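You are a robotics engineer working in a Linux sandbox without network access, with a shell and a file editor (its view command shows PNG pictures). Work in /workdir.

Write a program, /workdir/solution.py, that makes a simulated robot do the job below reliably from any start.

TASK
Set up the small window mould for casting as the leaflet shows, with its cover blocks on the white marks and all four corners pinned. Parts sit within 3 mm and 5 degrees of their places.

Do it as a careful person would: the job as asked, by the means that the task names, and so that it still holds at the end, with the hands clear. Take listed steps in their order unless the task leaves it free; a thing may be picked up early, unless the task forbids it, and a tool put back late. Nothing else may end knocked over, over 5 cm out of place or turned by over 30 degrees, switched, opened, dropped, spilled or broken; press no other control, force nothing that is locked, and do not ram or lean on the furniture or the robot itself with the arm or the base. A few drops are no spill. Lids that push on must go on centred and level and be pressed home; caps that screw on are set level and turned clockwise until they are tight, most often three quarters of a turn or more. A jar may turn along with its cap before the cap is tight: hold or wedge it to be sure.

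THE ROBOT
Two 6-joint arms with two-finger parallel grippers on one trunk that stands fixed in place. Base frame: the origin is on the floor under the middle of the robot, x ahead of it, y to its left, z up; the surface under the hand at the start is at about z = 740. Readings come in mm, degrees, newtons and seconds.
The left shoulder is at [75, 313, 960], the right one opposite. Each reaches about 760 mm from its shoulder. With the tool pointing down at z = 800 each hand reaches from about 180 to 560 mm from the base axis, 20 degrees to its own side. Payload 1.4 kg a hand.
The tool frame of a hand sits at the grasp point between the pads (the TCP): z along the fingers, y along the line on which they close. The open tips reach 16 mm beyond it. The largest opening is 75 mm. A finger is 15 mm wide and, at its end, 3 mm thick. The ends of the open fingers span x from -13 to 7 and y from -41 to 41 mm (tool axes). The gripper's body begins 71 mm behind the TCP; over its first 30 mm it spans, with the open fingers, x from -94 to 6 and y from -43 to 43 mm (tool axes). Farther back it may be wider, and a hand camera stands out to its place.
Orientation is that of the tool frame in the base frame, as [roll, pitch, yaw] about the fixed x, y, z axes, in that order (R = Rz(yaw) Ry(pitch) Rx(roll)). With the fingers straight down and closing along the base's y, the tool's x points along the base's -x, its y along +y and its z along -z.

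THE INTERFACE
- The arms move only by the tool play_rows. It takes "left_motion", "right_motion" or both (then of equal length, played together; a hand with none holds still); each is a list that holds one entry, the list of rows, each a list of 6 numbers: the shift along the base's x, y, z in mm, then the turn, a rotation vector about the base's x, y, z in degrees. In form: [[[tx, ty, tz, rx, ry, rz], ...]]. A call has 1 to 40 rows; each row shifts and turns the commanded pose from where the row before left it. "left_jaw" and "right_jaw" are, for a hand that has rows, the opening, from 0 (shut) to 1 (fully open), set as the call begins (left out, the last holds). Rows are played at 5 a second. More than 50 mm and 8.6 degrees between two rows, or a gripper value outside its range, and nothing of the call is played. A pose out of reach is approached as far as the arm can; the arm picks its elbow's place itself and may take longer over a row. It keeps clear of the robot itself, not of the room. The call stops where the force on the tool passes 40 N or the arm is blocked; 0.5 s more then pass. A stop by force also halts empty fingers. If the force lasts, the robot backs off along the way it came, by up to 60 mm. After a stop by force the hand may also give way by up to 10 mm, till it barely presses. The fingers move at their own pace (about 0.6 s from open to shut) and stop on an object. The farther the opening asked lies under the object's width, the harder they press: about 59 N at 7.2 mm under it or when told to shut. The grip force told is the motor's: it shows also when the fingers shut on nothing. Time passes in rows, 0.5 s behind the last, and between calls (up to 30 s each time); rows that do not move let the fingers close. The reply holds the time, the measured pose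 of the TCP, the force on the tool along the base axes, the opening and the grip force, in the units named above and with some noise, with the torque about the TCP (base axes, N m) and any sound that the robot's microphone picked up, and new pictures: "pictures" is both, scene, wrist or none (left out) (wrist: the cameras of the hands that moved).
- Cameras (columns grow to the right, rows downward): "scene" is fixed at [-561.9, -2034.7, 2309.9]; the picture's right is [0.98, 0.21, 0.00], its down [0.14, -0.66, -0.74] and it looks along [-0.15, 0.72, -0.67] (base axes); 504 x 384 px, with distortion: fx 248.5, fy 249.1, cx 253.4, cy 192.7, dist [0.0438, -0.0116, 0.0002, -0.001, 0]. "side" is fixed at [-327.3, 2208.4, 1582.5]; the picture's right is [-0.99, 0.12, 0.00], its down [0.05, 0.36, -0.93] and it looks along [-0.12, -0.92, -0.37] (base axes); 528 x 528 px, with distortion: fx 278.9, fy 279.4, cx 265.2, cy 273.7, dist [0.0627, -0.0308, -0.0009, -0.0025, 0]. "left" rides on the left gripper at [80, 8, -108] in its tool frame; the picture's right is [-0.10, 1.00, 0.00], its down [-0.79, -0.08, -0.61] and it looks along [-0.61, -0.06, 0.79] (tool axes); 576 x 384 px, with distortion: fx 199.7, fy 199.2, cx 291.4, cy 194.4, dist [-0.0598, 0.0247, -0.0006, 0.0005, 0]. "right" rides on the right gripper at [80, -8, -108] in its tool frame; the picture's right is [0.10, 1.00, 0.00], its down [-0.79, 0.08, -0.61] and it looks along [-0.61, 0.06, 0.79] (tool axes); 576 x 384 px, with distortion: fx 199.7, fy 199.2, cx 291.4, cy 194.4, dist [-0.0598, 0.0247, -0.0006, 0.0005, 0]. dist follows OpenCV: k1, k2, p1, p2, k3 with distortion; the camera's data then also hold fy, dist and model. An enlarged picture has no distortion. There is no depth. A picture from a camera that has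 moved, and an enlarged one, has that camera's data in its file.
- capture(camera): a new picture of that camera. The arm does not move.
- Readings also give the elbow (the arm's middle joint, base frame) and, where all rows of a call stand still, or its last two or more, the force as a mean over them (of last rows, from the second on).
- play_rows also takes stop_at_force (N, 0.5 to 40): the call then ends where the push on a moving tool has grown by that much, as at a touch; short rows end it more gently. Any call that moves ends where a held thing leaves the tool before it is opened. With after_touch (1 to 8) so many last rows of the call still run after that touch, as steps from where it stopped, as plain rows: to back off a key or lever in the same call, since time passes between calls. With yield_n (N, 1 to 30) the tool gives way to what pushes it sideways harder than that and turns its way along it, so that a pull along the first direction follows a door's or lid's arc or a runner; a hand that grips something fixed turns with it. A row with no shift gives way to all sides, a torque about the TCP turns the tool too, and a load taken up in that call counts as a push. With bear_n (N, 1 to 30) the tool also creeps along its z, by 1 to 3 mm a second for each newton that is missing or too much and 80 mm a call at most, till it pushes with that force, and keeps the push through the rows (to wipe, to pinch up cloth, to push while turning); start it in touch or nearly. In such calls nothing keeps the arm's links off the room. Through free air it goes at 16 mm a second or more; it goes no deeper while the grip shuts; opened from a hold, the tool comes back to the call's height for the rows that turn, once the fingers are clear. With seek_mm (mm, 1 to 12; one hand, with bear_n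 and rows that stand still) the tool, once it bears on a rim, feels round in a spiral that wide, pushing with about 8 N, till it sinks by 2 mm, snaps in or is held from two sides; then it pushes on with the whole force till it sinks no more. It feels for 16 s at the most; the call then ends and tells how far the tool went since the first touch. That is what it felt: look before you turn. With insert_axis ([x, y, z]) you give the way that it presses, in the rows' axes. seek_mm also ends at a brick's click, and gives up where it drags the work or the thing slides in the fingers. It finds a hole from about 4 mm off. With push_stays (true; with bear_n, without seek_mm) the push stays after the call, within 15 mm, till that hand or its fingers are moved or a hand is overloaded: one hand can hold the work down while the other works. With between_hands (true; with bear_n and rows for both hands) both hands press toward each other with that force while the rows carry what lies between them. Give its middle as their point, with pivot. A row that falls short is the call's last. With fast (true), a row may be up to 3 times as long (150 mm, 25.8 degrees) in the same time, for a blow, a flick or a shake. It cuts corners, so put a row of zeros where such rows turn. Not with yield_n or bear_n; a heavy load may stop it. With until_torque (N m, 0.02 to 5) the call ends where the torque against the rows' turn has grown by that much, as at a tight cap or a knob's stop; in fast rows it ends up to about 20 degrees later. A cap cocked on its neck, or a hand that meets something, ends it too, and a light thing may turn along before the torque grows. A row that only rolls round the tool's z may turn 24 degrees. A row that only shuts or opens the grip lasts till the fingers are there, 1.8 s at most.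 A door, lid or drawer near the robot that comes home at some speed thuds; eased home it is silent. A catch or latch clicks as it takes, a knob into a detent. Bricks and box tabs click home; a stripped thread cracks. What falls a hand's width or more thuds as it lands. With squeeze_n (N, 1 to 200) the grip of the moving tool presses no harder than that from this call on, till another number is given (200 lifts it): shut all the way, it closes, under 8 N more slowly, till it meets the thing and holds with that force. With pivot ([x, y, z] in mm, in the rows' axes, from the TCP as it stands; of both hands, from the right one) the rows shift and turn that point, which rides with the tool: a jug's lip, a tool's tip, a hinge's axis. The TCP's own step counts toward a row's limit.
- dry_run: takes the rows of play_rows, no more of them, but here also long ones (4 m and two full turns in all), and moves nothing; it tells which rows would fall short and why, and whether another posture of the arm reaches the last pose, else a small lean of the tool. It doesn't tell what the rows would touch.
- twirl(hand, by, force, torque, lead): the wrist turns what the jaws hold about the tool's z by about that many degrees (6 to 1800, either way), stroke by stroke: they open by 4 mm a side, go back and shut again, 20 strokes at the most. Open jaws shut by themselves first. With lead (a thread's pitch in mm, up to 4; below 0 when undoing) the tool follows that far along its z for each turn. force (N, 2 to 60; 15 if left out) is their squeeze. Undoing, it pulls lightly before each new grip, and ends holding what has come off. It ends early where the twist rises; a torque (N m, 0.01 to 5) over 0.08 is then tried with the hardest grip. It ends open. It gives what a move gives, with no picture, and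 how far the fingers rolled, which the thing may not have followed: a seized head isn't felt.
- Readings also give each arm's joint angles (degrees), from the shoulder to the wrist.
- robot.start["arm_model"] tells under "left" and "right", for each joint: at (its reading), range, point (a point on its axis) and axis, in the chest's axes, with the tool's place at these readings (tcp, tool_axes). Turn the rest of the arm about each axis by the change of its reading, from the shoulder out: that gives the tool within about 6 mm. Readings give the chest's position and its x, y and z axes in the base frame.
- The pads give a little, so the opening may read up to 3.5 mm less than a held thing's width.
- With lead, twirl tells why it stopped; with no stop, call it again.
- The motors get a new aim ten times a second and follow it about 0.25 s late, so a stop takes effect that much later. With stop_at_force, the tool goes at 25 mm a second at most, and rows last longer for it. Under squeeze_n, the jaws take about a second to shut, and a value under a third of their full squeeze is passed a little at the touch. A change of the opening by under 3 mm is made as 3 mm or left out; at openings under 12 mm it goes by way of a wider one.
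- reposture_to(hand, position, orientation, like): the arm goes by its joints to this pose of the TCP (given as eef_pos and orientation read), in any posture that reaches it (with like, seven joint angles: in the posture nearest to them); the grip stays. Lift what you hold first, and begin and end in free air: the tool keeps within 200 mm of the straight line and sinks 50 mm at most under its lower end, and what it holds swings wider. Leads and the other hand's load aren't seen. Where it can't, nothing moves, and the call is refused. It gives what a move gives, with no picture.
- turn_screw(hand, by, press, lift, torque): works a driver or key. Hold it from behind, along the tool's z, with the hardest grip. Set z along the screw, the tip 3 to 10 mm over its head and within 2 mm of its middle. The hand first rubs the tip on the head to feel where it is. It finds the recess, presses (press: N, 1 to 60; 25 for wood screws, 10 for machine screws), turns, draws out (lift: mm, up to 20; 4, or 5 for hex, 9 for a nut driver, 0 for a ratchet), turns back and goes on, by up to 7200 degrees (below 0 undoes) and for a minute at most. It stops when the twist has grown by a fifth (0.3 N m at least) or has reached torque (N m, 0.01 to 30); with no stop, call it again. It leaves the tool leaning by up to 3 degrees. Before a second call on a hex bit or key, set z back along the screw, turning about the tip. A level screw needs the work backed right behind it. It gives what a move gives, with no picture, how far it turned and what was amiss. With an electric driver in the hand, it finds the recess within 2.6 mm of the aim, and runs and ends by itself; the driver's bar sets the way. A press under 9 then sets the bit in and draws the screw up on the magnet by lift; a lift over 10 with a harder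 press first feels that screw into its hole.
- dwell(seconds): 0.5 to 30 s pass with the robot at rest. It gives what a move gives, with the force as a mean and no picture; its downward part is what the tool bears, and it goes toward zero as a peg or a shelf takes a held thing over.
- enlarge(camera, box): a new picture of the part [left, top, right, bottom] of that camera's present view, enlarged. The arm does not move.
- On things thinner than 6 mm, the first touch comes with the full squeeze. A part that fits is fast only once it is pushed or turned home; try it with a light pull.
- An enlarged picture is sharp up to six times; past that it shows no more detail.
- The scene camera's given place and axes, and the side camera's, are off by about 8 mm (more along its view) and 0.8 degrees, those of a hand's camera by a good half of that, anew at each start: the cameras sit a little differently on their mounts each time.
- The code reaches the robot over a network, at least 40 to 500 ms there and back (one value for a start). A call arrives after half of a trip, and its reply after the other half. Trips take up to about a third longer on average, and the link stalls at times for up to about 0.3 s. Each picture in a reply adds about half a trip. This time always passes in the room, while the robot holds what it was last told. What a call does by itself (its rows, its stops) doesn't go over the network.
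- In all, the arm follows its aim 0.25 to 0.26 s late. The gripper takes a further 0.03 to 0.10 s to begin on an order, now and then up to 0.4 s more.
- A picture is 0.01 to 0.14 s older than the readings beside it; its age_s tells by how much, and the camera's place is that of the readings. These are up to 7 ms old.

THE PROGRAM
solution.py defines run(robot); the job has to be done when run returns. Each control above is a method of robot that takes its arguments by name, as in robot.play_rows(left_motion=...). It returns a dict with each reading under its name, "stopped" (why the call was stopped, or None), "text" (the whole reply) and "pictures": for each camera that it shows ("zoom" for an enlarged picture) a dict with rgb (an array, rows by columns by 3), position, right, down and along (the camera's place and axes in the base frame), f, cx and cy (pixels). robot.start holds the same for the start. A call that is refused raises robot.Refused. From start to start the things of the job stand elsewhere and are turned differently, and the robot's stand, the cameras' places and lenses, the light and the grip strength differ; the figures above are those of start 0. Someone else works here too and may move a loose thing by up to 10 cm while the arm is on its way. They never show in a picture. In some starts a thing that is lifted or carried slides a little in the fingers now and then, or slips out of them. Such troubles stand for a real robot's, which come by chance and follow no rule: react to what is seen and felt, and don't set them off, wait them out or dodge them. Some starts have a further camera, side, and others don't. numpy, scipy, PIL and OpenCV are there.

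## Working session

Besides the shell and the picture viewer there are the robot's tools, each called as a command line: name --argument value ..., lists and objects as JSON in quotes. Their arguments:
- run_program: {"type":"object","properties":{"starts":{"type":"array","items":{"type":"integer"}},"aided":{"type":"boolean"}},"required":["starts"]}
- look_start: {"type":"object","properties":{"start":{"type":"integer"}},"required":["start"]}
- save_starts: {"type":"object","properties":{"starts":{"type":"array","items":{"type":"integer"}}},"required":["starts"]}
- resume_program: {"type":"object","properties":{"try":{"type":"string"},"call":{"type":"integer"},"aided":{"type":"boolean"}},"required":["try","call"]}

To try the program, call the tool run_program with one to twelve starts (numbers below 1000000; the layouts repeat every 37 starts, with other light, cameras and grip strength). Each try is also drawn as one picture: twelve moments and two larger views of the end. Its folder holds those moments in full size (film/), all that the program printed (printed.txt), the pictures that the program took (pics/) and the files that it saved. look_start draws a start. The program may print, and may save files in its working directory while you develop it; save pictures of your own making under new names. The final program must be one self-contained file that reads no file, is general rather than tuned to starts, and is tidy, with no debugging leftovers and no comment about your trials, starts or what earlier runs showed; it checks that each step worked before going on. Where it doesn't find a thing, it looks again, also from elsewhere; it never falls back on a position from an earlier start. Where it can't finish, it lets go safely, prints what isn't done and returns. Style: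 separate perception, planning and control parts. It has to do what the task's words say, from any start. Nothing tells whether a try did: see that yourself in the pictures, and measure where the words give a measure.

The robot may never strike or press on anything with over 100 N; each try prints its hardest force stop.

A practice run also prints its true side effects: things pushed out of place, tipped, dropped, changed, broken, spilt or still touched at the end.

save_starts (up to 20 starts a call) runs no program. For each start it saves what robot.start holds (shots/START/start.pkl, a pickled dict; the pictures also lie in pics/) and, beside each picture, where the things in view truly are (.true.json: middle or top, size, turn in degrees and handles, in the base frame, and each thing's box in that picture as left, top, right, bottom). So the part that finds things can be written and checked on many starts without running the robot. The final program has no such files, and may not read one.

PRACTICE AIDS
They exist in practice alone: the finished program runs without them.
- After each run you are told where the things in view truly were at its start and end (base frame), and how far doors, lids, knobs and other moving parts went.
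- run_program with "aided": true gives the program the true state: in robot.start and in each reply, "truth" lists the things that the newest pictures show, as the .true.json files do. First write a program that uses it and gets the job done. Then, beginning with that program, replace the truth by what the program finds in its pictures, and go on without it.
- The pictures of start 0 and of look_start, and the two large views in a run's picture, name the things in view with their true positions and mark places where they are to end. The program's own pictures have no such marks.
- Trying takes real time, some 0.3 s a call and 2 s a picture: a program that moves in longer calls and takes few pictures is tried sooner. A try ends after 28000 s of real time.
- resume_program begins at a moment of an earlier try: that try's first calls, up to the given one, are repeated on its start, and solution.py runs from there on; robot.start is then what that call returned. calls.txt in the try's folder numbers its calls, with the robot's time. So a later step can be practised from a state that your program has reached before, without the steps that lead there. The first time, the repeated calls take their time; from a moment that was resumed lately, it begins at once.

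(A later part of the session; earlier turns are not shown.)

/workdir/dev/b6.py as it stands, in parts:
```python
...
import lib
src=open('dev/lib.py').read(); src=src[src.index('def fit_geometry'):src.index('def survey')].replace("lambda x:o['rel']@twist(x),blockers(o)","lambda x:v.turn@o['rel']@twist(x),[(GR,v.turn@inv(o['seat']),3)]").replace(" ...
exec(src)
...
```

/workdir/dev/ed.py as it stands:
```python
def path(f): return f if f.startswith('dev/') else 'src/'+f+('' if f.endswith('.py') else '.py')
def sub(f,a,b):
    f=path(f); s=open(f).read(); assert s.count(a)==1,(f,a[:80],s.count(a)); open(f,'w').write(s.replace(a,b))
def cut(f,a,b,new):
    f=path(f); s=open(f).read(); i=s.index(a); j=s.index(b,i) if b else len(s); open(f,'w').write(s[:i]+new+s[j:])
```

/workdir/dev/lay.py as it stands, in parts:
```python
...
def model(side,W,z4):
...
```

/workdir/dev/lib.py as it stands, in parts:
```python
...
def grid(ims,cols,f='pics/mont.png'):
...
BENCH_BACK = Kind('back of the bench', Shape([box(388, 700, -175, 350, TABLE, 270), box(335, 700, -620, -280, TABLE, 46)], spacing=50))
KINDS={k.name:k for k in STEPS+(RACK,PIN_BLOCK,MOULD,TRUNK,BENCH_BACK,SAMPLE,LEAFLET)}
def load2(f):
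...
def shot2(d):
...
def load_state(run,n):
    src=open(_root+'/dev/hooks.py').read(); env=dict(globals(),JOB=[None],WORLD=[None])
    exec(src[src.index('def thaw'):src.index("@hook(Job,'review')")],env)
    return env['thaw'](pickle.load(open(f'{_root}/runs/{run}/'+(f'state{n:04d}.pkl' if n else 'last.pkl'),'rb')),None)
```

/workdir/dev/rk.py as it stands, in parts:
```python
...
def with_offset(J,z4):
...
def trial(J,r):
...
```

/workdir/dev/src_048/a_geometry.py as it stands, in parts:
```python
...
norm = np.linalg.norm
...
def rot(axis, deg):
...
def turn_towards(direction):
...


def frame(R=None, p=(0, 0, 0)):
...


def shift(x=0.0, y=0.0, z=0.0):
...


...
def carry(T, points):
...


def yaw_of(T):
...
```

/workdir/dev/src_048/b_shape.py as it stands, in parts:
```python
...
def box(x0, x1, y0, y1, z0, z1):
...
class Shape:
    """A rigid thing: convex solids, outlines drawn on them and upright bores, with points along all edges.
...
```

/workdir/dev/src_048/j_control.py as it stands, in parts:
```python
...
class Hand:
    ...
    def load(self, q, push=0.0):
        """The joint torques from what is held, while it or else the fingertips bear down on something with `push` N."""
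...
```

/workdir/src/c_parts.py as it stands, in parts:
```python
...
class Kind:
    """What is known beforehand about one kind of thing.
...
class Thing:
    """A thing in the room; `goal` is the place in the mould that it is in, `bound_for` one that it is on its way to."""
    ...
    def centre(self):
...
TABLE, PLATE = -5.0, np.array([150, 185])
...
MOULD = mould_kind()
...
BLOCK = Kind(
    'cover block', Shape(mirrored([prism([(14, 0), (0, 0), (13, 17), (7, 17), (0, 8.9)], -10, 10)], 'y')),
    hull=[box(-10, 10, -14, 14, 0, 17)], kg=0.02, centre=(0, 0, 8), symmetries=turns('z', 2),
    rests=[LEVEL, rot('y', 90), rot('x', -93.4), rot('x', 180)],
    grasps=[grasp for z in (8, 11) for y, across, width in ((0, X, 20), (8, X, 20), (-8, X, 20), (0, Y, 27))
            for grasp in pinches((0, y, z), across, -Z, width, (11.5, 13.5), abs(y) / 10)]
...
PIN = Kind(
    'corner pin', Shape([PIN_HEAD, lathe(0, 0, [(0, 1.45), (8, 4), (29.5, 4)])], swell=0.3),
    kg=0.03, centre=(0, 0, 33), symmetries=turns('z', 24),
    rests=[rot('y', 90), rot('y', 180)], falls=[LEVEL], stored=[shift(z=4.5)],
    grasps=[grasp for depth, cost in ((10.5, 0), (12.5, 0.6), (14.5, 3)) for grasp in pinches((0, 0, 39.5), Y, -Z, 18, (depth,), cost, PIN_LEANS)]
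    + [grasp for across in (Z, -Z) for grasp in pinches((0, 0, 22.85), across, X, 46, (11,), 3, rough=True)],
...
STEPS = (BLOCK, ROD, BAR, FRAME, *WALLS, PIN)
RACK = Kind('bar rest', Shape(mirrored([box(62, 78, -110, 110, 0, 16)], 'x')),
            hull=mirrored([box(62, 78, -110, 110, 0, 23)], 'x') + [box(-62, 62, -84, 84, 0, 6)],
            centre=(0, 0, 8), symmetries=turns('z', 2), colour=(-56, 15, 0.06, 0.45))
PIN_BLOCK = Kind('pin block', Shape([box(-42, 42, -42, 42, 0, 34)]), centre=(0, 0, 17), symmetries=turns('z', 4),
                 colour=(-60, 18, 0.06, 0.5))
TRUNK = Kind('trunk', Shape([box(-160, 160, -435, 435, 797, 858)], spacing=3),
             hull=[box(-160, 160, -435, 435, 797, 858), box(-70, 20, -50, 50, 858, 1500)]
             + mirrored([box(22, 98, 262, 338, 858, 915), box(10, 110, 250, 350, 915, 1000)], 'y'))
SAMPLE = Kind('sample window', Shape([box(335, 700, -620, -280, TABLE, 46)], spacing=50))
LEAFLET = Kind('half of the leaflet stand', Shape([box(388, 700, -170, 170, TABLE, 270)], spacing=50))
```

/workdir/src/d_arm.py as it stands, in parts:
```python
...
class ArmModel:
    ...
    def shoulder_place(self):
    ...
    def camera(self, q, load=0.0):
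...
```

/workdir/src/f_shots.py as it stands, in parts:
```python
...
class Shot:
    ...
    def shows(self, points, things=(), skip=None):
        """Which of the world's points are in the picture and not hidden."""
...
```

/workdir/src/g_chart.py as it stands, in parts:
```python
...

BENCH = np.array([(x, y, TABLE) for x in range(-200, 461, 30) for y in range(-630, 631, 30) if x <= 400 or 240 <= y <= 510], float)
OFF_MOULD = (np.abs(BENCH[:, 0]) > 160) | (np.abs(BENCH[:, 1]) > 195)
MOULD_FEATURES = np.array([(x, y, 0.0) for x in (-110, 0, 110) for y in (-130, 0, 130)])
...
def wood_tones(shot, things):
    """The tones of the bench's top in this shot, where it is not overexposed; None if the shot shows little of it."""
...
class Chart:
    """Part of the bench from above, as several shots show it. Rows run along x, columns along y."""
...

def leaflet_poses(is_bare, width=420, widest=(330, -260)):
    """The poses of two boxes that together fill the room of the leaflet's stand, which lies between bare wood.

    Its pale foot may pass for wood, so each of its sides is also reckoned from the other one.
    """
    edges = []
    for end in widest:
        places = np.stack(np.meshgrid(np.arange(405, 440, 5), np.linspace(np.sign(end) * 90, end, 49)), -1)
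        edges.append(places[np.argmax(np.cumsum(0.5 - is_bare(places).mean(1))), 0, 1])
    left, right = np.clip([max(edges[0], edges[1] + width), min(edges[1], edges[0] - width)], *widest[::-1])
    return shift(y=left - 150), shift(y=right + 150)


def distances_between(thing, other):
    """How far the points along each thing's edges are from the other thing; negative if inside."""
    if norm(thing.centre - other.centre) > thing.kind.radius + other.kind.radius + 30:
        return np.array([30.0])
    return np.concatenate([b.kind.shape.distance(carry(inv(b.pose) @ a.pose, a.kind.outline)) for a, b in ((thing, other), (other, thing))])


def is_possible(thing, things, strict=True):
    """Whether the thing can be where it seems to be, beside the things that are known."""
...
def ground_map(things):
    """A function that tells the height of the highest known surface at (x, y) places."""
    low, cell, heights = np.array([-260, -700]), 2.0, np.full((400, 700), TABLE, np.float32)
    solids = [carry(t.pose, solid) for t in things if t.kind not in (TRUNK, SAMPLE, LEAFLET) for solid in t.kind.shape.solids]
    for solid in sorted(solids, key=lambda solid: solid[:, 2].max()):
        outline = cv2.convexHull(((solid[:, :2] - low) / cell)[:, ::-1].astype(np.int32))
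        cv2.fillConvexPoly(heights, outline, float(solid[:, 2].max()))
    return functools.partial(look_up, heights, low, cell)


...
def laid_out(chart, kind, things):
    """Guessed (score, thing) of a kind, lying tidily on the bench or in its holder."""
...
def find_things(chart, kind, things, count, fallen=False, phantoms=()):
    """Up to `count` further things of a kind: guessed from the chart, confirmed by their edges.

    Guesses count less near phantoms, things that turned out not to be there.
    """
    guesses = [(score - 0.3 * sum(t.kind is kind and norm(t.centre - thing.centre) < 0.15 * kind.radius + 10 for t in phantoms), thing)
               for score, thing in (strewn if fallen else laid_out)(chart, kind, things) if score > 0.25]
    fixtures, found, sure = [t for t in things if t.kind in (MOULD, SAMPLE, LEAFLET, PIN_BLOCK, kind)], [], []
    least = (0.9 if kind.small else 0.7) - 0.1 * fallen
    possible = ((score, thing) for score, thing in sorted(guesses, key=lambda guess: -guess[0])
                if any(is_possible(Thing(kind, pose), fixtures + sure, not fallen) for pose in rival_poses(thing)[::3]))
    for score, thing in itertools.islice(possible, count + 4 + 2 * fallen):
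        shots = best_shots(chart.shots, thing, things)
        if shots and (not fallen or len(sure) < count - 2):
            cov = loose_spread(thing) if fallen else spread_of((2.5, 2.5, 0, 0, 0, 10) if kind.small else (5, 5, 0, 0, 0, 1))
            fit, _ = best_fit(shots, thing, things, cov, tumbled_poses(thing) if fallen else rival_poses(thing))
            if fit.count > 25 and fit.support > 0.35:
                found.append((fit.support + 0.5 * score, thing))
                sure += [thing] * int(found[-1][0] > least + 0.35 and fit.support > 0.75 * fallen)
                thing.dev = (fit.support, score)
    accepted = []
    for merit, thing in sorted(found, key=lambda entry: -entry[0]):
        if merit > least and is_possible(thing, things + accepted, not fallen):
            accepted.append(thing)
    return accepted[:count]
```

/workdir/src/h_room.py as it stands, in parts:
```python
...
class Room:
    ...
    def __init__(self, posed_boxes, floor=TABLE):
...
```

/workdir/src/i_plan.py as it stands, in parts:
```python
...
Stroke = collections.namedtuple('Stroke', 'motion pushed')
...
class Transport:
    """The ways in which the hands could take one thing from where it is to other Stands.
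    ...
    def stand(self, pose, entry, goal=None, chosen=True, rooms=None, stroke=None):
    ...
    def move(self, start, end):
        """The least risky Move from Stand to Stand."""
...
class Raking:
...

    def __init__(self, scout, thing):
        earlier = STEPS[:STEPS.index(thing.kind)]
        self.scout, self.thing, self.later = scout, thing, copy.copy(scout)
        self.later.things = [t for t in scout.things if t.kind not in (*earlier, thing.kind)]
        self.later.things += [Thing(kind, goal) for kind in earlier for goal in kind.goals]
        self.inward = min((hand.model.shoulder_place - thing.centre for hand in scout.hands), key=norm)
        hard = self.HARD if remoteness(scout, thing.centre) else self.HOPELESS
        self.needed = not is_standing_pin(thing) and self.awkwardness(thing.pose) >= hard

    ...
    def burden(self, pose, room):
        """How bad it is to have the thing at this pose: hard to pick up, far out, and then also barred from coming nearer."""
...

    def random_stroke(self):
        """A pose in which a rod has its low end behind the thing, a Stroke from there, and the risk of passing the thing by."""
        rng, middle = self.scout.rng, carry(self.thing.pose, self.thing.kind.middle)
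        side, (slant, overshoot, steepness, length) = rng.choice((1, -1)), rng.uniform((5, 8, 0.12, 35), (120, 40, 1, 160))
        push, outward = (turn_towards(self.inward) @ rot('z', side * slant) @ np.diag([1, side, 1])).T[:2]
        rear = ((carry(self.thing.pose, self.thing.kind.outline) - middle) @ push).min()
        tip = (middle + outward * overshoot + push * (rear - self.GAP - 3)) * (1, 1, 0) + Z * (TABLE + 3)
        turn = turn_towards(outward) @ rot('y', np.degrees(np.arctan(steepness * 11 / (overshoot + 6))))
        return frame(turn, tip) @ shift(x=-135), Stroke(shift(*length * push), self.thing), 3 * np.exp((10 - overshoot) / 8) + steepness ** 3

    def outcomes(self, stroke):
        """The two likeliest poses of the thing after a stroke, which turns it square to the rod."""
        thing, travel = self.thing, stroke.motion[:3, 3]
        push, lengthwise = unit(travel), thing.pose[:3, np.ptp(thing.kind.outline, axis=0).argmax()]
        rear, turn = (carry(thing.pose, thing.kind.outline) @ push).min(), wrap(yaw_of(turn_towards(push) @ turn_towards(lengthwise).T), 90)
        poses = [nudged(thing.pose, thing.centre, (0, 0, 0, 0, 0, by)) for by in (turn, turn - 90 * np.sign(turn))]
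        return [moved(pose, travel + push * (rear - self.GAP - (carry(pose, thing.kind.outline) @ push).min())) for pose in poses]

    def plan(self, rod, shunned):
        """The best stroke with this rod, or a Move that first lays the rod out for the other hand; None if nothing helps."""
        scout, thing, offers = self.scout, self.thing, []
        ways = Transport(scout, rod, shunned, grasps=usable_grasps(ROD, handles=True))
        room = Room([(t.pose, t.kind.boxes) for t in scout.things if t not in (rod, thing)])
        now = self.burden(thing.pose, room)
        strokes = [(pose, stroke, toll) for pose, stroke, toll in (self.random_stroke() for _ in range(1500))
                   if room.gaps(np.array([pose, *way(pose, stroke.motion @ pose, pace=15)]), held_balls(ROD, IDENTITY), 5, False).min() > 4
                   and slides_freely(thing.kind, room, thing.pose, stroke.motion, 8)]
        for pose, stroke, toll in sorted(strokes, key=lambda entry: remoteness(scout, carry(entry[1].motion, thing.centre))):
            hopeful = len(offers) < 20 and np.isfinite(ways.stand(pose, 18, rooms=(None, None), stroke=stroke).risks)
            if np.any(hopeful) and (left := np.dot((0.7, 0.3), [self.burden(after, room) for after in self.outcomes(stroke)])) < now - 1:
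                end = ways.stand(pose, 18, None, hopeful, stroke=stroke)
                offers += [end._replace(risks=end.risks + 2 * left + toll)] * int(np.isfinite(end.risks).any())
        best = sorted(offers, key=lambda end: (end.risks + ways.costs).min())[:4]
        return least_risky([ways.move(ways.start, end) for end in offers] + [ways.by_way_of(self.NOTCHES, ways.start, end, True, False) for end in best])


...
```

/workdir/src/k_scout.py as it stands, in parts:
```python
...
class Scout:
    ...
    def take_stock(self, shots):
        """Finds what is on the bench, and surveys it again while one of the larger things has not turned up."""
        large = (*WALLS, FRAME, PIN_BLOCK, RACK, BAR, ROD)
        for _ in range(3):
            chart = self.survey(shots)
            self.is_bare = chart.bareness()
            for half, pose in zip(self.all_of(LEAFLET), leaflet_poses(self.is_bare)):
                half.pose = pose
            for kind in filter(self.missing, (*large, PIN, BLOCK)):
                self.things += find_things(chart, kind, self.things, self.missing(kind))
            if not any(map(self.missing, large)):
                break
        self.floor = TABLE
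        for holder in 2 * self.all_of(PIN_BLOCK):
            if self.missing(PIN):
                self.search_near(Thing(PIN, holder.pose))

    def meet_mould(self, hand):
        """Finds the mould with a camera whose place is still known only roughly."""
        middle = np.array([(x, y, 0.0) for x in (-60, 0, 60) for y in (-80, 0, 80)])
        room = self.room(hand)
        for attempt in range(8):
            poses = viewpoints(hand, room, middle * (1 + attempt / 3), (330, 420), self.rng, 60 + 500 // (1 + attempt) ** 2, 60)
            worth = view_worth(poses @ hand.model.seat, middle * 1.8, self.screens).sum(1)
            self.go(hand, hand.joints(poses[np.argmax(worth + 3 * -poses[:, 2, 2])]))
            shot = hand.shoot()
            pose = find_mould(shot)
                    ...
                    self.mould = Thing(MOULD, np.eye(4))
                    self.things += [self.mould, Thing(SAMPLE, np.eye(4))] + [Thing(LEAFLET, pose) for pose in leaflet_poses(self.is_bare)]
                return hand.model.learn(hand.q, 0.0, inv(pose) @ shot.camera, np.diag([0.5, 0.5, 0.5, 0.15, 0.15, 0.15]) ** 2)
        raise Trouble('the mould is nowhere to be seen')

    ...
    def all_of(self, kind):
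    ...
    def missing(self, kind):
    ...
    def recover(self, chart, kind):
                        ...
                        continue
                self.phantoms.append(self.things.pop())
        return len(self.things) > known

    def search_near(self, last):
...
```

```bash
cd /workdir && export OMP_NUM_THREADS=1; cat > dev/q3.py <<'E'
import sys; sys.path.insert(0,'dev')
from lib import *
import resource
def first(run):
    S,D=load2('runs/'+run); shots=[]; wood={}
    n=int(sorted(glob.glob(f'runs/{run}/state*'))[0][-8:-4]); J=load_state(run,n)
    for d in D['shots']:
        if d['n']<=n and 'camera' in d:
            sh,th=shot2(d); sh.side=d['side']; w=wood_tones(sh,th); shots.append(sh)
            if w is not None: wood.setdefault(d['side'],[]).append(w)
    for sh in shots: sh.wood=np.median(wood[sh.side],0)
    return J,shots
if __name__=='__main__':
  for run,kind,p in (('049_start100',PIN,(440,279)),('049_start79',BLOCK,(393,-232))):
    J,shots=first(run); print(run,len(shots),resource.getrusage(0).ru_maxrss/1e3)
    print([(t.kind.name,t.pose[1,3].round()) for t in J.all_of(LEAFLET)],[t.centre.round() for t in J.all_of(kind)])
    base=[t for t in J.things if t.kind in(TRUNK,MOULD,SAMPLE,LEAFLET)]
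    C=Chart(shots[2:],base)
    G=[(round(s,2),t.centre.round(),is_possible(t,J.things)) for s,t in laid_out(C,kind,J.things) if norm(t.centre[:2]-p)<30]; print(G)
    P=np.array([[*p,0.]])
    print([(sh.n,round(norm(sh.camera[:3,3]-P[0])),round(float(-(P[0]-sh.camera[:3,3])[2]/norm(sh.camera[:3,3]-P[0])),2)) for sh in shots if sh.shows(P).any()])
    F=find_things(C,kind,[t for t in J.things if t.kind is not kind],4); print([(t.centre.round(),np.round(t.dev,2)) for t in F],resource.getrusage(0).ru_maxrss/1e3)
E
python dev/q3.py; grep -v "^    " runs/049_start100/log.txt | grep -v "^STATE\|picked\|lower\|CHECK" | cut -c1-190 | head -14;  grep -v "^    " runs/049_start79/log.txt | grep -v "^STATE\|picked\|lower\|CHECK" | cut -c1-190 | sed -n '9,40p'
```

```text
049_start100 48 422.384
[('half of the leaflet stand', np.float64(102.0)), ('half of the leaflet stand', np.float64(-105.0))] [array([285., 281.,   4.]), array([266., 166.,   4.]), array([234., 349.,   4.])]
[(np.float32(0.83), array([434., 284.,   4.]), True)]
[(30, 739, 0.42), (40, 546, 0.45), (63, 448, 0.65), (71, 326, 0.8), (73, 392, 0.61), (75, 383, 0.76), (77, 494, 0.56), (79, 431, 0.68), (81, 414, 0.67), (83, 470, 0.6), (85, 508, 0.59), (88, 496, 0.48), (90, 506, 0.44), (92, 508, 0.4), (94, 556, 0.4), (97, 488, 0.65), (99, 485, 0.62), (101, 445, 0.65), (103, 429, 0.71), (106, 508, 0.44), (108, 548, 0.45), (112, 478, 0.47)]
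[(array([266., 166.,   4.]), array([0.89, 0.84])), (array([286., 282.,   4.]), array([0.9 , 0.79])), (array([232., 348.,   4.]), array([0.75, 0.79]))] 516.308
049_start79 32 695.124
[('half of the leaflet stand', np.float64(180.0)), ('half of the leaflet stand', np.float64(-110.0))] [array([ 139., -275.,    3.]), array([ 196., -274.,    3.]), array([ 192., -176.,    3.])]
[(np.float32(0.69), array([ 401., -236.,    3.]), False)]
[(13, 748, 0.38), (17, 761, 0.37), (19, 480, 0.52), (21, 474, 0.56), (30, 733, 0.32), (46, 538, 0.53), (52, 404, 0.54), (75, 566, 0.54)]
[(array([ 139., -275.,    3.]), array([0.89, 0.76])), (array([ 196., -274.,    3.]), array([0.83, 0.76])), (array([ 192., -176.,    3.]), array([0.87, 0.64]))] 695.312
  stock long wall [((81.0), (450.0), (0.97), (0.52)), ((14.0), (334.0), (0.92), (0.42))] 
  stock short wall [((-21.0), (288.0), (0.83), (0.6)), ((7.0), (230.0), (0.78), (0.63))] 
  stock core frame [((245.0), (13.0), (0.91), (0.66))] 
  stock pin block [((209.0), (263.0), (0.89), (0.72))] 
  stock bar rest [((-48.0), (-319.0), (0.63), (0.58))] 
  stock grille bar [((-39.0), (-226.0), (0.99), (0.87)), ((-41.0), (-263.0), (0.82), (0.87)), ((-52.0), (-337.0), (0.82), (0.86)), ((-46.0), (-299.0), (0.74), (0.85))] 
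  stock ribbed rod [((-59.0), (-412.0), (0.97), (0.73)), ((-56.0), (-373.0), (0.89), (0.77))] 
  stock corner pin [((285.0), (281.0), (0.97), (0.83)), ((266.0), (166.0), (0.89), (0.85)), ((234.0), (349.0), (0.76), (0.84))] SHORT
  stock cover block [((234.0), (-176.0), (0.91), (0.85)), ((211.0), (-270.0), (0.76), (0.83)), ((189.0), (-478.0), (0.79), (0.75)), ((-21.0), (-516.0), (0.66), (0.79))] 
  stock corner pin [] FALLEN
  stock corner pin [] FALLEN
  stock corner pin [] FALLEN
  stock corner pin [] FALLEN
MOVE 112 cover block right risk6.2 [ -21. -516.] lean0 -> [-92. 100.] lean0 goal grip[-12.5   0.   18. ] askew0
  stock cover block [((139.0), (-275.0), (0.9), (0.77)), ((196.0), (-274.0), (0.86), (0.78)), ((192.0), (-176.0), (0.88), (0.66))] SHORT
MOVE 75 cover block right risk4.7 [ 139. -275.] lean18 -> [  92. -100.] lean18 goal grip[ 0.4  0.  14.4] askew0
MOVE 101 cover block right risk10.1 [ 196. -274.] lean24 -> [ 4. -8.] lean24 stage grip[ 0.7  0.  16.2] askew0
MOVE 124 cover block left risk4.4 [ 4. -9.] lean0 -> [ 92. 100.] lean0 goal grip[-0.5  0.  14.5] askew0
MOVE 156 cover block right risk11.5 [ 193. -177.] lean30 -> [-23. -21.] lean30 stage grip[ 1.   0.  16.1] askew0
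MOVE 184 cover block right risk5.5 [-23. -23.] lean6 -> [ -92. -100.] lean6 goal grip[-8.1  0.  17.3] askew0
  stock cover block [((-86.0), (102.0), (0.64), (0.84)), ((-1.0), (-238.0), (0.6), (0.5)), ((-8.0), (-263.0), (0.58), (0.5))] FALLEN
  IDENT 248 no cover block at [-85. 106.  15.]
  IDENT 252 no cover block at [  -1. -238.   31.]
  IDENT 258 no cover block at [  -8. -257.   36.]
  stock cover block [((-92.0), (101.0), (0.66), (0.87)), ((-111.0), (-256.0), (0.73), (0.5)), ((-64.0), (-261.0), (0.65), (0.51))] FALLEN
  IDENT 297 no cover block at [-90.  94.   0.]
  IDENT 304 no cover block at [-111. -262.   51.]
  IDENT 310 no cover block at [ -67. -267.   43.]
  stock cover block [((-98.0), (100.0), (0.86), (0.88))] FALLEN
  IDENT 349 no cover block at [-99.  97.  -5.]
  stock cover block [((-95.0), (102.0), (0.51), (0.9))] FALLEN
  IDENT 389 cover block at [-97. 100.  -4.] z-axis [ 0.1 -0.  -1. ]
MOVE 389 cover block left risk45.3 [-97. 100.] lean0 -> [ 11. -23.] lean3 stage grip[-0.5  0.1 18. ] askew1
a cover block is not where it was
EXC RuntimeError('dev limit') ['run:3029', 'run:2904', 'finish:2889', 'work:2859']
calls 404 t 1622.9 cpu 329 placed 3
wall {'reposture_to': 1, 'nreposture_to': 2, 'play_rows': 486, 'nplay_rows': 240, 'play_rowsP': 154, 'nplay_rowsP': 132, 'enlarge': 22, 'nenlarge': 30}
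```

```bash
cd /workdir && export OMP_NUM_THREADS=1; sed -n '/^class Shot/,/^def /p' src/f_shots.py | head -90; cat > dev/t4.py <<'E'
import sys; sys.path.insert(0,'dev')
from lib import *
ims=[]
for run in sys.argv[1:]:
    n=int(sorted(glob.glob(f'runs/{run}/state*'))[0][-8:-4]); J=load_state(run,n)
    xs,ys=np.arange(520,300,-2.),np.arange(660,-660,-2.)
    B=J.is_bare(np.stack(np.broadcast_arrays(xs[:,None],ys[None]),-1)); im=np.dstack([B*200]*3).astype(np.uint8).copy()
    px=lambda x,y:(int((660-y)/2),int((520-x)/2))
    for t in J.all_of(LEAFLET): cv2.rectangle(im,px(388,t.pose[1,3]+170),px(520,t.pose[1,3]-170),(255,0,0),1)
    cv2.putText(im,run[4:],(5,15),0,.5,(0,0,255),1); im[-2:]=(0,255,0); ims.append(im)
grid(ims,2)
E
python dev/t4.py $(cd runs; ls -d 049_*)
```

```text
class Shot:
    """The pictures that a hand's camera took from one place, and that place (camera) with its covariance."""

    def __init__(self, pictures, camera, cov, seat, opening):
        self.views, self.camera, self.cov = [View(picture) for picture in pictures], camera, cov
        self.fixed, self.wood, self.hands, self.tints = False, None, [], {}
        self.add_hand(inv(seat), opening)

    def add_hand(self, tool, opening):
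        """Takes note of a hand in the picture; tool is its pose in the camera's frame."""
        self.hands += [(PALM, tool, 0)] + [(FINGERS[s], tool @ shift(y=s * opening / 2), 1.2) for s in (1, -1)]

    def blockers(self, things, skip=None):
        """(shape, pose in the camera's frame, margin) of the hands and the things."""
        back = inv(self.camera)
        return self.hands + [(t.kind.shape, back @ t.pose, {MOULD: 0, TRUNK: 5}.get(t.kind, 0.7)) for t in things if t is not skip]

    def sights(self, shape, pose, blockers, **options):
        """One Sight of the shape for each picture; pose(x) is in the camera's frame."""
        found = []
        for view in self.views:
            turn = inv(view.stated) @ self.views[0].stated
            found.append(Sight(view, shape, lambda x, turn=turn: turn @ pose(x),
                               [(other, turn @ place, margin) for other, place, margin in blockers], **options))
        return found

    def shows(self, points, things=(), skip=None):
        """Which of the world's points are in the picture and not hidden."""
        local = carry(inv(self.camera), points)
        seen = self.views[0].shows(local)
        for shape, place, margin in self.blockers(things, skip):
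            back = inv(place)
            seen[seen] = ~shape.hides(back[:3, 3], carry(back, local[seen]), margin)
        return seen

    def tones(self):
        """For each pixel the logarithms of red over green, of blue over green and of green."""
        red, green, blue = np.log(cv2.GaussianBlur(self.views[0].image, (0, 0), 0.7) + 4).transpose(2, 0, 1)
        return np.dstack([red - green, blue - green, green])

    def unmasked(self):
        """1 where a pixel is clear of the hand."""
        view = self.views[0]
        pixels = np.mgrid[4:view.height:8, 4:view.width:8][::-1].reshape(2, -1).T
        far, clear = 1000 * view.rays(pixels), np.ones(len(pixels), bool)
        for shape, place, margin in self.blockers(()):
            clear &= ~shape.hides(inv(place)[:3, 3], carry(inv(place), far), margin + 2)
        return cv2.resize(clear.reshape(view.height // 8, -1).astype(np.float32), (view.width, view.height)) ** 4

    def tint(self, colour):
        """How much each pixel has a kind's colour, 0 to 1; without a colour, how much it is like bare wood.

        Grey parts share their hue with the mould's plate, so off the wood they also have to be brighter than what is around.
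        """
        if colour not in self.tints:
            self.tints = {colour: self._tint(colour)}
        return self.tints[colour]

    def _tint(self, colour):
        red, blue, light = (self.tones - self.wood).astype(np.float32).transpose(2, 0, 1)
        saturation = np.hypot(red, blue)
        if colour is None:
            return np.clip(2.5 - saturation / 0.035, 0, 1) * np.clip(4 + light / 0.2, 0, 1)
        hue, width, least, most = colour
        tint = np.clip(2 - np.abs(wrap(np.degrees(np.arctan2(blue, red)) - hue)) / width, 0, 1)
        tint *= np.clip(1.3 * (saturation / least - 1), 0, 1) * np.clip(6 - 5 * saturation / most, 0, 1)
        if least >= 0.06:
            return tint
        around = cv2.medianBlur(np.uint8(np.clip(128 + 100 * np.dstack([red, blue, light]), 0, 255)), 31) / 100 - 1.28
        darkest = np.where(np.hypot(around[..., 0], around[..., 1]) > 0.05, np.maximum(around[..., 2] + 0.05, -0.75), -0.75)
        return (tint * np.clip((light - darkest) / 0.25, 0, 1)).astype(np.float32)

    def on_level(self, pixels, z):
        rays = self.views[0].rays(pixels) @ self.camera[:3, :3].T
        return self.camera[:3, 3] + rays * ((z - self.camera[2, 3]) / np.minimum(rays[:, 2:], -1e-3))


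def white_marks(shot, level):
```

View /workdir/pics/mont.png

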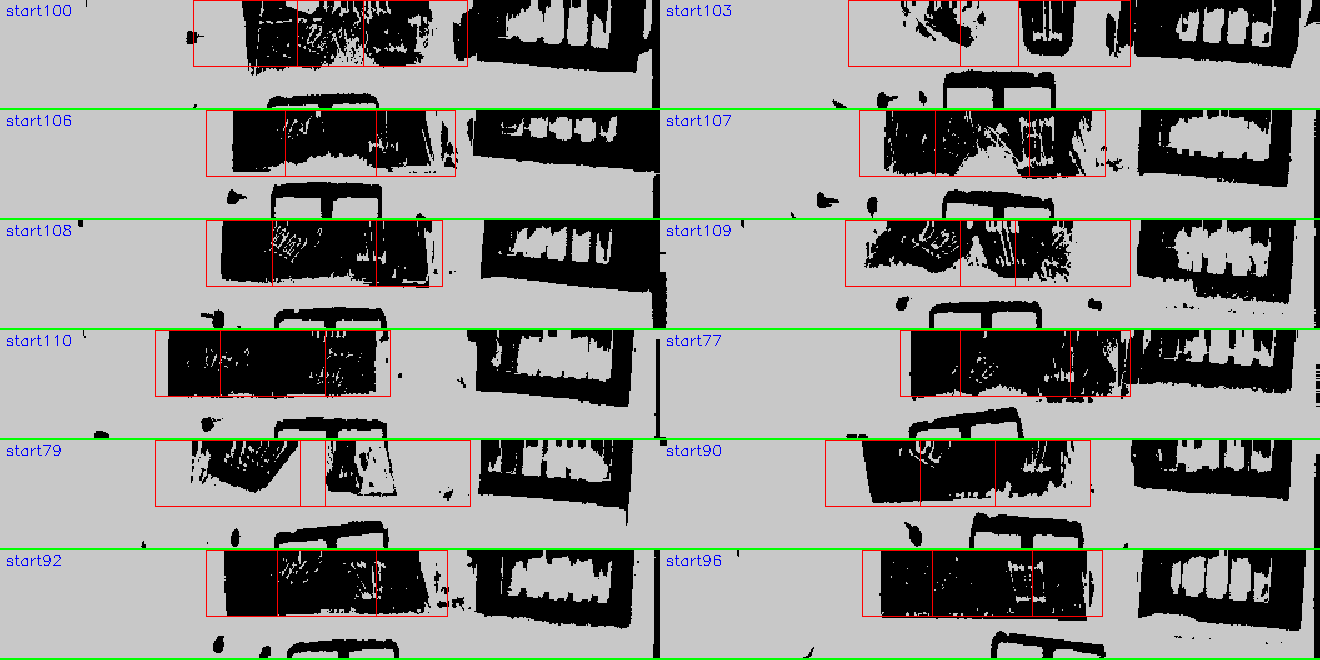

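```bash
cd /workdir && export OMP_NUM_THREADS=1; cat > dev/ee.py <<'E'
from ed import *
cut('c_parts',"SAMPLE = Kind(",None,'''BACKDROP = Kind('sample window and leaflet', Shape([box(335, 700, -620, -280, TABLE, 46), box(388, 700, -130, 160, TABLE, 270)], spacing=50))
LEAFLET_SIDE = Kind('side of the leaflet stand', Shape([box(388, 700, -50, 50, TABLE, 270)], spacing=50),
                    hull=[box(388, 700, -130, 130, TABLE, 270)])
''')
cut('g_chart',"def leaflet_poses(","def distances_between",'''def leaflet_sides(is_bare, things, width=420, widest=(330, -260)):
    """The poses of both sides of the leaflet's stand, which lies between bare wood and the small things beside it.

    Its pale foot may pass for wood, so each of its sides is also reckoned from the other one.
    """
    edges, beside = [], [t.centre[1] for t in things if t.kind.small and t.centre[0] > 375]
    for end in widest:
        places = np.stack(np.meshgrid(np.arange(410, 490, 5), np.linspace(np.sign(end) * 90, end, 49)), -1)
        edges.append(places[np.argmax(np.cumsum(0.75 - is_bare(places).mean(1))), 0, 1])
    left = min(max(edges[0], edges[1] + width), widest[0], *(y - 70 for y in beside if y > 0))
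    right = max(min(edges[1], edges[0] - width), widest[1], *(y + 70 for y in beside if y < 0))
    return shift(y=left - 110), shift(y=right + 110)


''')
sub('g_chart',"if t.kind not in (TRUNK, SAMPLE, LEAFLET)","if t.kind not in (TRUNK, BACKDROP, LEAFLET_SIDE)")
sub('g_chart',"(MOULD, SAMPLE, LEAFLET, PIN_BLOCK, kind)","(MOULD, BACKDROP, LEAFLET_SIDE, PIN_BLOCK, kind)")
sub('k_scout','''            for half, pose in zip(self.all_of(LEAFLET), leaflet_poses(self.is_bare)):
                half.pose = pose
            for kind in filter(self.missing, (*large, PIN, BLOCK)):
                self.things += find_things(chart, kind, self.things, self.missing(kind))
''','''            for kind in filter(self.missing, (*large, PIN, BLOCK)):
                self.place_leaflet()
                self.things += find_things(chart, kind, self.things, self.missing(kind))
            self.place_leaflet()
''')
sub('k_scout','''    def meet_mould(self, hand):''','''    def place_leaflet(self):
        self.things = [thing for thing in self.things if thing.kind is not LEAFLET_SIDE]
        self.things += [Thing(LEAFLET_SIDE, pose) for pose in leaflet_sides(self.is_bare, self.things)]

    def meet_mould(self, hand):''')
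sub('k_scout','''                    self.things += [self.mould, Thing(SAMPLE, np.eye(4))] + [Thing(LEAFLET, pose) for pose in leaflet_poses(self.is_bare)]
''','''                    self.things += [self.mould, Thing(BACKDROP, np.eye(4))]
                    self.place_leaflet()
''')
sub('k_scout','''                self.phantoms.append(self.things.pop())
        return''','''                self.phantoms.append(self.things.pop())
        self.place_leaflet()
        return''')
for f in ('dev/lib.py','dev/hooks.py'):
    sub(f,"KINDS={k.name:k for k in STEPS+(RACK,PIN_BLOCK,MOULD,TRUNK,BENCH_BACK,SAMPLE,LEAFLET)}","SAMPLE,LEAFLET=BACKDROP,LEAFLET_SIDE\nKINDS={k.name:k for k in STEPS+(RACK,PIN_BLOCK,MOULD,TRUNK,BENCH_BACK,SAMPLE,LEAFLET)}; KINDS['sample window']=SAMPLE; KINDS['half of the leaflet stand']=LEAFLET")
sub('dev/q3.py',"J=load_state(run,n)\n","J=load_state(run,n); J.place_leaflet()\n")
sub('dev/t4.py',"J=load_state(run,n)\n","J=load_state(run,n); J.place_leaflet()\n")
sub('dev/t4.py',"+170),px(520,t.pose[1,3]-170)","+130),px(520,t.pose[1,3]-130)")
E
python dev/ee.py; grep -n "SAMPLE\|LEAFLET\b" src/*.py; python dev/t4.py $(cd runs; ls -d 049_*); python dev/q3.py
```

```text
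049_start100 48 422.212
[('side of the leaflet stand', np.float64(114.0)), ('side of the leaflet stand', np.float64(-145.0))] [array([285., 281.,   4.]), array([266., 166.,   4.]), array([234., 349.,   4.])]
[(np.float32(0.83), array([434., 284.,   4.]), True)]
[(30, 739, 0.42), (40, 546, 0.45), (63, 448, 0.65), (71, 326, 0.8), (73, 392, 0.61), (75, 383, 0.76), (77, 494, 0.56), (79, 431, 0.68), (81, 414, 0.67), (83, 470, 0.6), (85, 508, 0.59), (88, 496, 0.48), (90, 506, 0.44), (92, 508, 0.4), (94, 556, 0.4), (97, 488, 0.65), (99, 485, 0.62), (101, 445, 0.65), (103, 429, 0.71), (106, 508, 0.44), (108, 548, 0.45), (112, 478, 0.47)]
[(array([266., 166.,   4.]), array([0.89, 0.84])), (array([286., 282.,   4.]), array([0.9 , 0.79])), (array([433., 276.,   4.]), array([0.76, 0.83])), (array([232., 348.,   4.]), array([0.75, 0.79]))] 510.624
049_start79 32 693.024
[('side of the leaflet stand', np.float64(220.0)), ('side of the leaflet stand', np.float64(-70.0))] [array([ 139., -275.,    3.]), array([ 196., -274.,    3.]), array([ 192., -176.,    3.])]
[(np.float32(0.69), array([ 401., -236.,    3.]), True)]
[(13, 748, 0.38), (17, 761, 0.37), (19, 480, 0.52), (21, 474, 0.56), (30, 733, 0.32), (46, 538, 0.53), (52, 404, 0.54), (75, 566, 0.54)]
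[(array([ 139., -275.,    3.]), array([0.89, 0.76])), (array([ 392., -232.,    3.]), array([0.89, 0.69])), (array([ 196., -274.,    3.]), array([0.83, 0.76])), (array([ 192., -176.,    3.]), array([0.87, 0.64]))] 693.212
```

View /workdir/pics/mont.png

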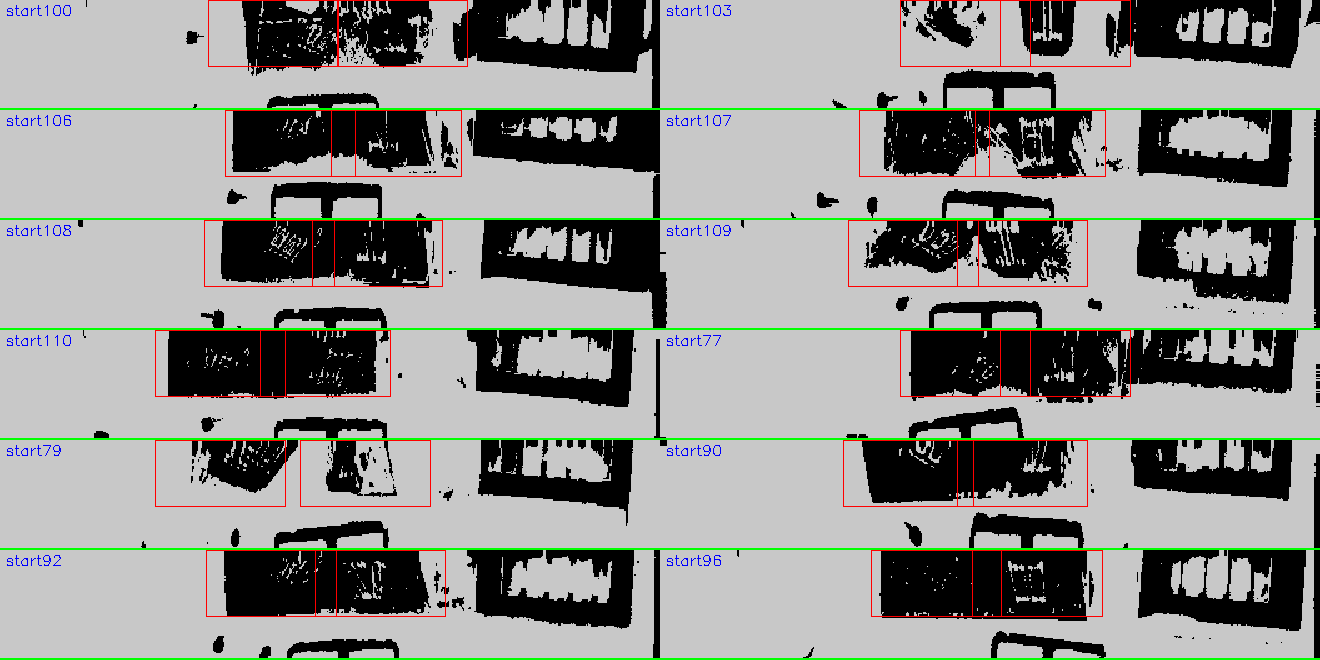

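```bash
cd /workdir && export OMP_NUM_THREADS=1; cat > dev/ee.py <<'E'
from ed import *
sub('g_chart',"for y in range(-630, 631, 30) if x <= 400 or 240 <= y <= 510], float)","for y in range(-630, 631, 30)\n                  if x <= 400 or 240 <= y <= 510 or -270 <= y <= -210], float)")
sub('i_plan','''    def __init__(self, scout, thing):
        earlier = STEPS[:STEPS.index(thing.kind)]
''','''    def __init__(self, scout, thing):
        earlier = STEPS[:STEPS.index(thing.kind)]
''')
sub('i_plan','''    def random_stroke(self):''','''    def random_stroke(self, rng):''')
sub('i_plan','''        rng, middle = self.scout.rng, carry(self.thing.pose, self.thing.kind.middle)
''','''        middle = carry(self.thing.pose, self.thing.kind.middle)
''')
sub('i_plan','''        now = self.burden(thing.pose, room)
        strokes = [(pose, stroke, toll) for pose, stroke, toll in (self.random_stroke() for _ in range(1500))
''','''        now, rng = self.burden(thing.pose, room), np.random.default_rng(len(shunned))
        strokes = [(pose, stroke, toll) for pose, stroke, toll in (self.random_stroke(rng) for _ in range(1500))
''')
E
python dev/ee.py; cat > dev/t5.py <<'E'
import sys; sys.path.insert(0,'dev')
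from q3 import *
import rk
ims=[]
for run,kind,K in (('049_start100',PIN,'P'),('049_start79',BLOCK,'B')):
    J,shots=first(run); C=Chart(shots[2:],J.things)
    J.things+=find_things(C,kind,J.things,1); J.place_leaflet(); del shots,C
    pickle.dump([(t.kind.name,t.pose) for t in J.things],open(f'dev/things_{run}.pkl','wb'))
    os.environ['K']=K; ims.append(rk.trial(J,run))
grid(ims,2)
E
python dev/t5.py; cat > dev/t6.py <<'E'
from lib import *
J=load_state('049_start106',75); print([h.model.shoulder_place.round() for h in J.hands],[h.model.offset for h in J.hands],J.trunk.pose[:3,3])
for t in J.all_of(BLOCK):
    w=Transport(J,t); print(t.centre.round(),round(yaw_of(t.pose)),'awk',round(w.awkwardness,1),[round(w.move(w.start,w.stand(g,0,g)).risk,1) for g in BLOCK.goals])
E
cd dev; python t6.py
```

```text
049_start100 c=[19, -13]
   rod right to [ 0. 22.] r19 11s
   corner pin [433. 276.] a9.0 left r14 len103 lean58 tilt19 x1 -> [345. 261.] a5.0 11s
049_start79 c=[2, -19]
   cover block [ 392. -232.] a9.0 NONE
[array([-346.,  305.,  214.]), array([-373., -301.,  215.])] [array([23.26, -4.35, -2.79]), array([-1.74, -3.  ,  3.39])] [-430.72    1.42 -745.34]
[ 283. -172.    3.] -122 awk inf [np.float64(inf), np.float64(inf), np.float64(inf), np.float64(inf)]
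[ 264. -366.    3.] -22 awk 1.7 [np.float64(inf), np.float64(inf), np.float64(inf), np.float64(inf)]
[ 199. -518.    3.] 142 awk 1.5 [np.float64(inf), np.float64(inf), np.float64(inf), np.float64(inf)]
[  -1. -497.    3.] 171 awk 1.2 [np.float64(inf), np.float64(4.5), np.float64(4.9), np.float64(4.9)]
```

View /workdir/pics/mont.png

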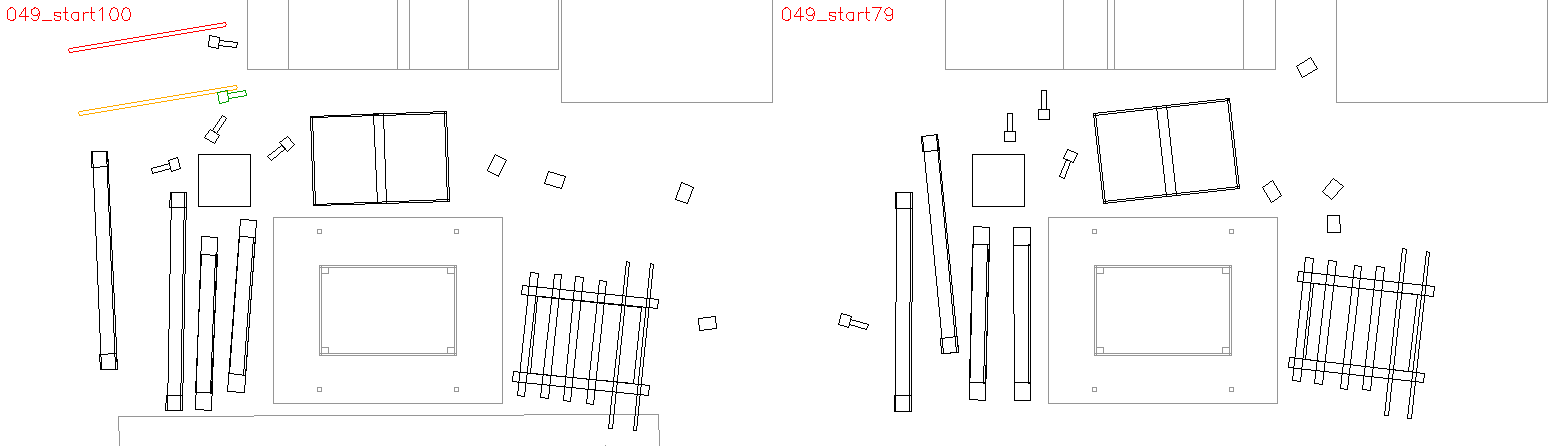

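```bash
cd /workdir && export OMP_NUM_THREADS=1; cat > dev/ee.py <<'E'
from ed import *
cut('i_plan','    def random_stroke(self, rng):','    def outcomes(','''    def random_stroke(self, rng):
        """A pose in which a rod has its low end behind the thing, a Stroke from there, and the risk of passing the thing by.

        In a narrow place only a steep rod gets behind the thing, and it keeps it for a short way only.
        """
        middle = carry(self.thing.pose, self.thing.kind.middle)
        side, (slant, overshoot, steepness, length) = rng.choice((1, -1)), rng.uniform((5, 8, 0.12, 35), (120, 40, 1, 160))
        slope, risk = steepness * 11 / (overshoot + 6), steepness ** 3
        if rng.uniform() < 0.3:
            slant, overshoot, length = rng.uniform((-30, 3, 40), (60, 8, 60))
            slope, risk = 7 / overshoot, 2
        push, outward = (turn_towards(self.inward) @ rot('z', side * slant) @ np.diag([1, side, 1])).T[:2]
        rear = ((carry(self.thing.pose, self.thing.kind.outline) - middle) @ push).min()
        tip = (middle + outward * overshoot + push * (rear - self.GAP - 3)) * (1, 1, 0) + Z * (TABLE + 3)
        pose = frame(turn_towards(outward) @ rot('y', np.degrees(np.arctan(slope))), tip) @ shift(x=-135)
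        return pose, Stroke(shift(*length * push), self.thing), risk + 3 * np.exp((10 - overshoot) / 8)

''')
E
python dev/ee.py; cat > dev/t5.py <<'E'
import sys; sys.path.insert(0,'dev')
from lib import *
import rk
ims=[]
for run,n,K in (('049_start100',112,'P'),('049_start79',75,'B')):
  if run[9:] in sys.argv[1:]:
    J=load_state(run,n); J.things=J.things[:2]+[Thing(KINDS[k],P) for k,P in pickle.load(open(f'dev/things_{run}.pkl','rb'))[2:]]
    if 'Z' in os.environ: rk.with_offset(J,float(os.environ['Z']))
    os.environ['K']=K; ims.append(rk.trial(J,run))
grid(ims,2)
E
python dev/t5.py 79 100;  Z=1 python dev/t5.py 79
```

```text
049_start100 c=[19, -13]
   rod right to [  0. -22.] r17 10s
   corner pin [433. 276.] a9.0 left r13 len103 lean46 tilt11 x-0 -> [347. 257.] a4.1 9s
049_start79 c=[2, -19]
   cover block [ 392. -232.] a9.0 right r41 len56 lean67 tilt45 x2 -> [ 352. -217.] a9.0 12s
   cover block [ 352. -217.] a9.0 right r9 len151 lean68 tilt10 x96 -> [ 233. -275.] a1.4 10s
049_start79 c=[3, 2]
   cover block [ 392. -232.] a9.0 right r26 len59 lean67 tilt47 x2 -> [ 350. -232.] a2.8 11s
```

```bash
cd /workdir && sed -n '/^class View/,/^class Sight/p' src/e_edges.py; grep -n "\.image\|\.tones\|\.rgb" src/*.py | cut -c1-170; cat runs/049_start77/calls.txt | tail -2; ps aux --sort=-rss | head -5 | cut -c1-200
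```

```text
class View:
    """One picture with its lens. Poses of things are given in the camera's frame."""

    def __init__(self, picture):
        self.stated = camera_pose(picture)
        self.rgb = np.ascontiguousarray(picture['rgb'])
        self.image = self.rgb.astype(np.float32)
        self.height, self.width = self.rgb.shape[:2]
        self.focal = np.array([picture['f'], picture.get('fy') or picture['f']], float)
        self.centre = np.array([picture['cx'], picture['cy']], float)
        dist = picture.get('dist')
        self.dist = np.zeros(5) if dist is None else np.asarray(dist, float)

    def project(self, points):
        z = np.maximum(points[..., 2], 1e-3)
        x, y = (np.minimum(np.maximum(points[..., k] / z, -3), 3) for k in (0, 1))
        k1, k2, p1, p2, k3 = self.dist
        r2 = x * x + y * y
        s = 1 + r2 * (k1 + r2 * (k2 + r2 * k3))
        u = x * s + 2 * p1 * x * y + p2 * (r2 + 2 * x * x)
        v = y * s + p1 * (r2 + 2 * y * y) + 2 * p2 * x * y
        return np.stack([u, v], -1) * self.focal + self.centre

    def rays(self, pixels):
        raw = (np.asarray(pixels, float).reshape(-1, 1, 2) - self.centre) / self.focal
        xy = cv2.undistortPointsIter(raw, np.eye(3), self.dist, None, None, (3, 30, 1e-8))[:, 0]
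        return unit(np.c_[xy, np.ones(len(xy))])

    def shows(self, points, border=3):
        u = self.project(points)
        return ((points[..., 2] > 15) & (u[..., 0] > border) & (u[..., 0] < self.width - 1 - border)
                & (u[..., 1] > border) & (u[..., 1] < self.height - 1 - border))

    def colours(self, pixels):
        pixels = np.asarray(pixels, np.float32)
        grid = pixels.reshape(-1, pixels.shape[-2], 2) if pixels.ndim > 2 else pixels[None]
        found = cv2.remap(self.image, grid[..., 0], grid[..., 1], cv2.INTER_LINEAR, borderMode=cv2.BORDER_REPLICATE)
        return found.reshape(pixels.shape[:-1] + (3,))


def may_hide(middle, radius, other_middle, other_radius):
    """Whether one ball may hide part of another from the origin."""
    near, far = np.sqrt(middle @ middle), np.sqrt(other_middle @ other_middle)
    if near < radius or far < other_radius:
        return near - radius < far + other_radius
    apart = np.arccos(min(middle @ other_middle / near / far, 1))
    return near - radius < far + other_radius and apart < np.arcsin(radius / near) + np.arcsin(other_radius / far)


class Sight:
src/e_edges.py:13:        self.rgb = np.ascontiguousarray(picture['rgb'])
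src/e_edges.py:14:        self.image = self.rgb.astype(np.float32)
src/e_edges.py:15:        self.height, self.width = self.rgb.shape[:2]
src/e_edges.py:44:        found = cv2.remap(self.image, grid[..., 0], grid[..., 1], cv2.INTER_LINEAR, borderMode=cv2.BORDER_REPLICATE)
src/f_shots.py:58:        red, green, blue = np.log(cv2.GaussianBlur(self.views[0].image, (0, 0), 0.7) + 4).transpose(2, 0, 1)
src/f_shots.py:81:        red, blue, light = (self.tones - self.wood).astype(np.float32).transpose(2, 0, 1)
src/f_shots.py:101:    white = cv2.GaussianBlur(shot.views[0].image.min(2), (0, 0), 0.8)
src/g_chart.py:33:    peaks = shot.views[0].image[v, u].max(1)
src/g_chart.py:34:    return np.median(shot.tones[v, u][peaks <= max(np.percentile(peaks, 25), 250)], axis=0)
427 1270.1 s enlarge
428 1270.3 s enlarge
USER       PID %CPU %MEM    VSZ   RSS TTY      STAT START   TIME COMMAND
root         1  0.5  0.3  64828 14068 ?        S<Ll Dec26   5:24 /process_api --firecracker-init --addr 0.0.0.0:2024 --max-ws-buffer-size 32768 --block-local-connections --log-vsock-port 5002 --contro
agent    13315  0.0  0.1   7112  4184 ?        R    16:36   0:00 ps aux --sort=-rss
agent      440  0.0  0.0   6276  3768 ?        Ss   Dec26   0:03 bash /dev/fd/3
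```

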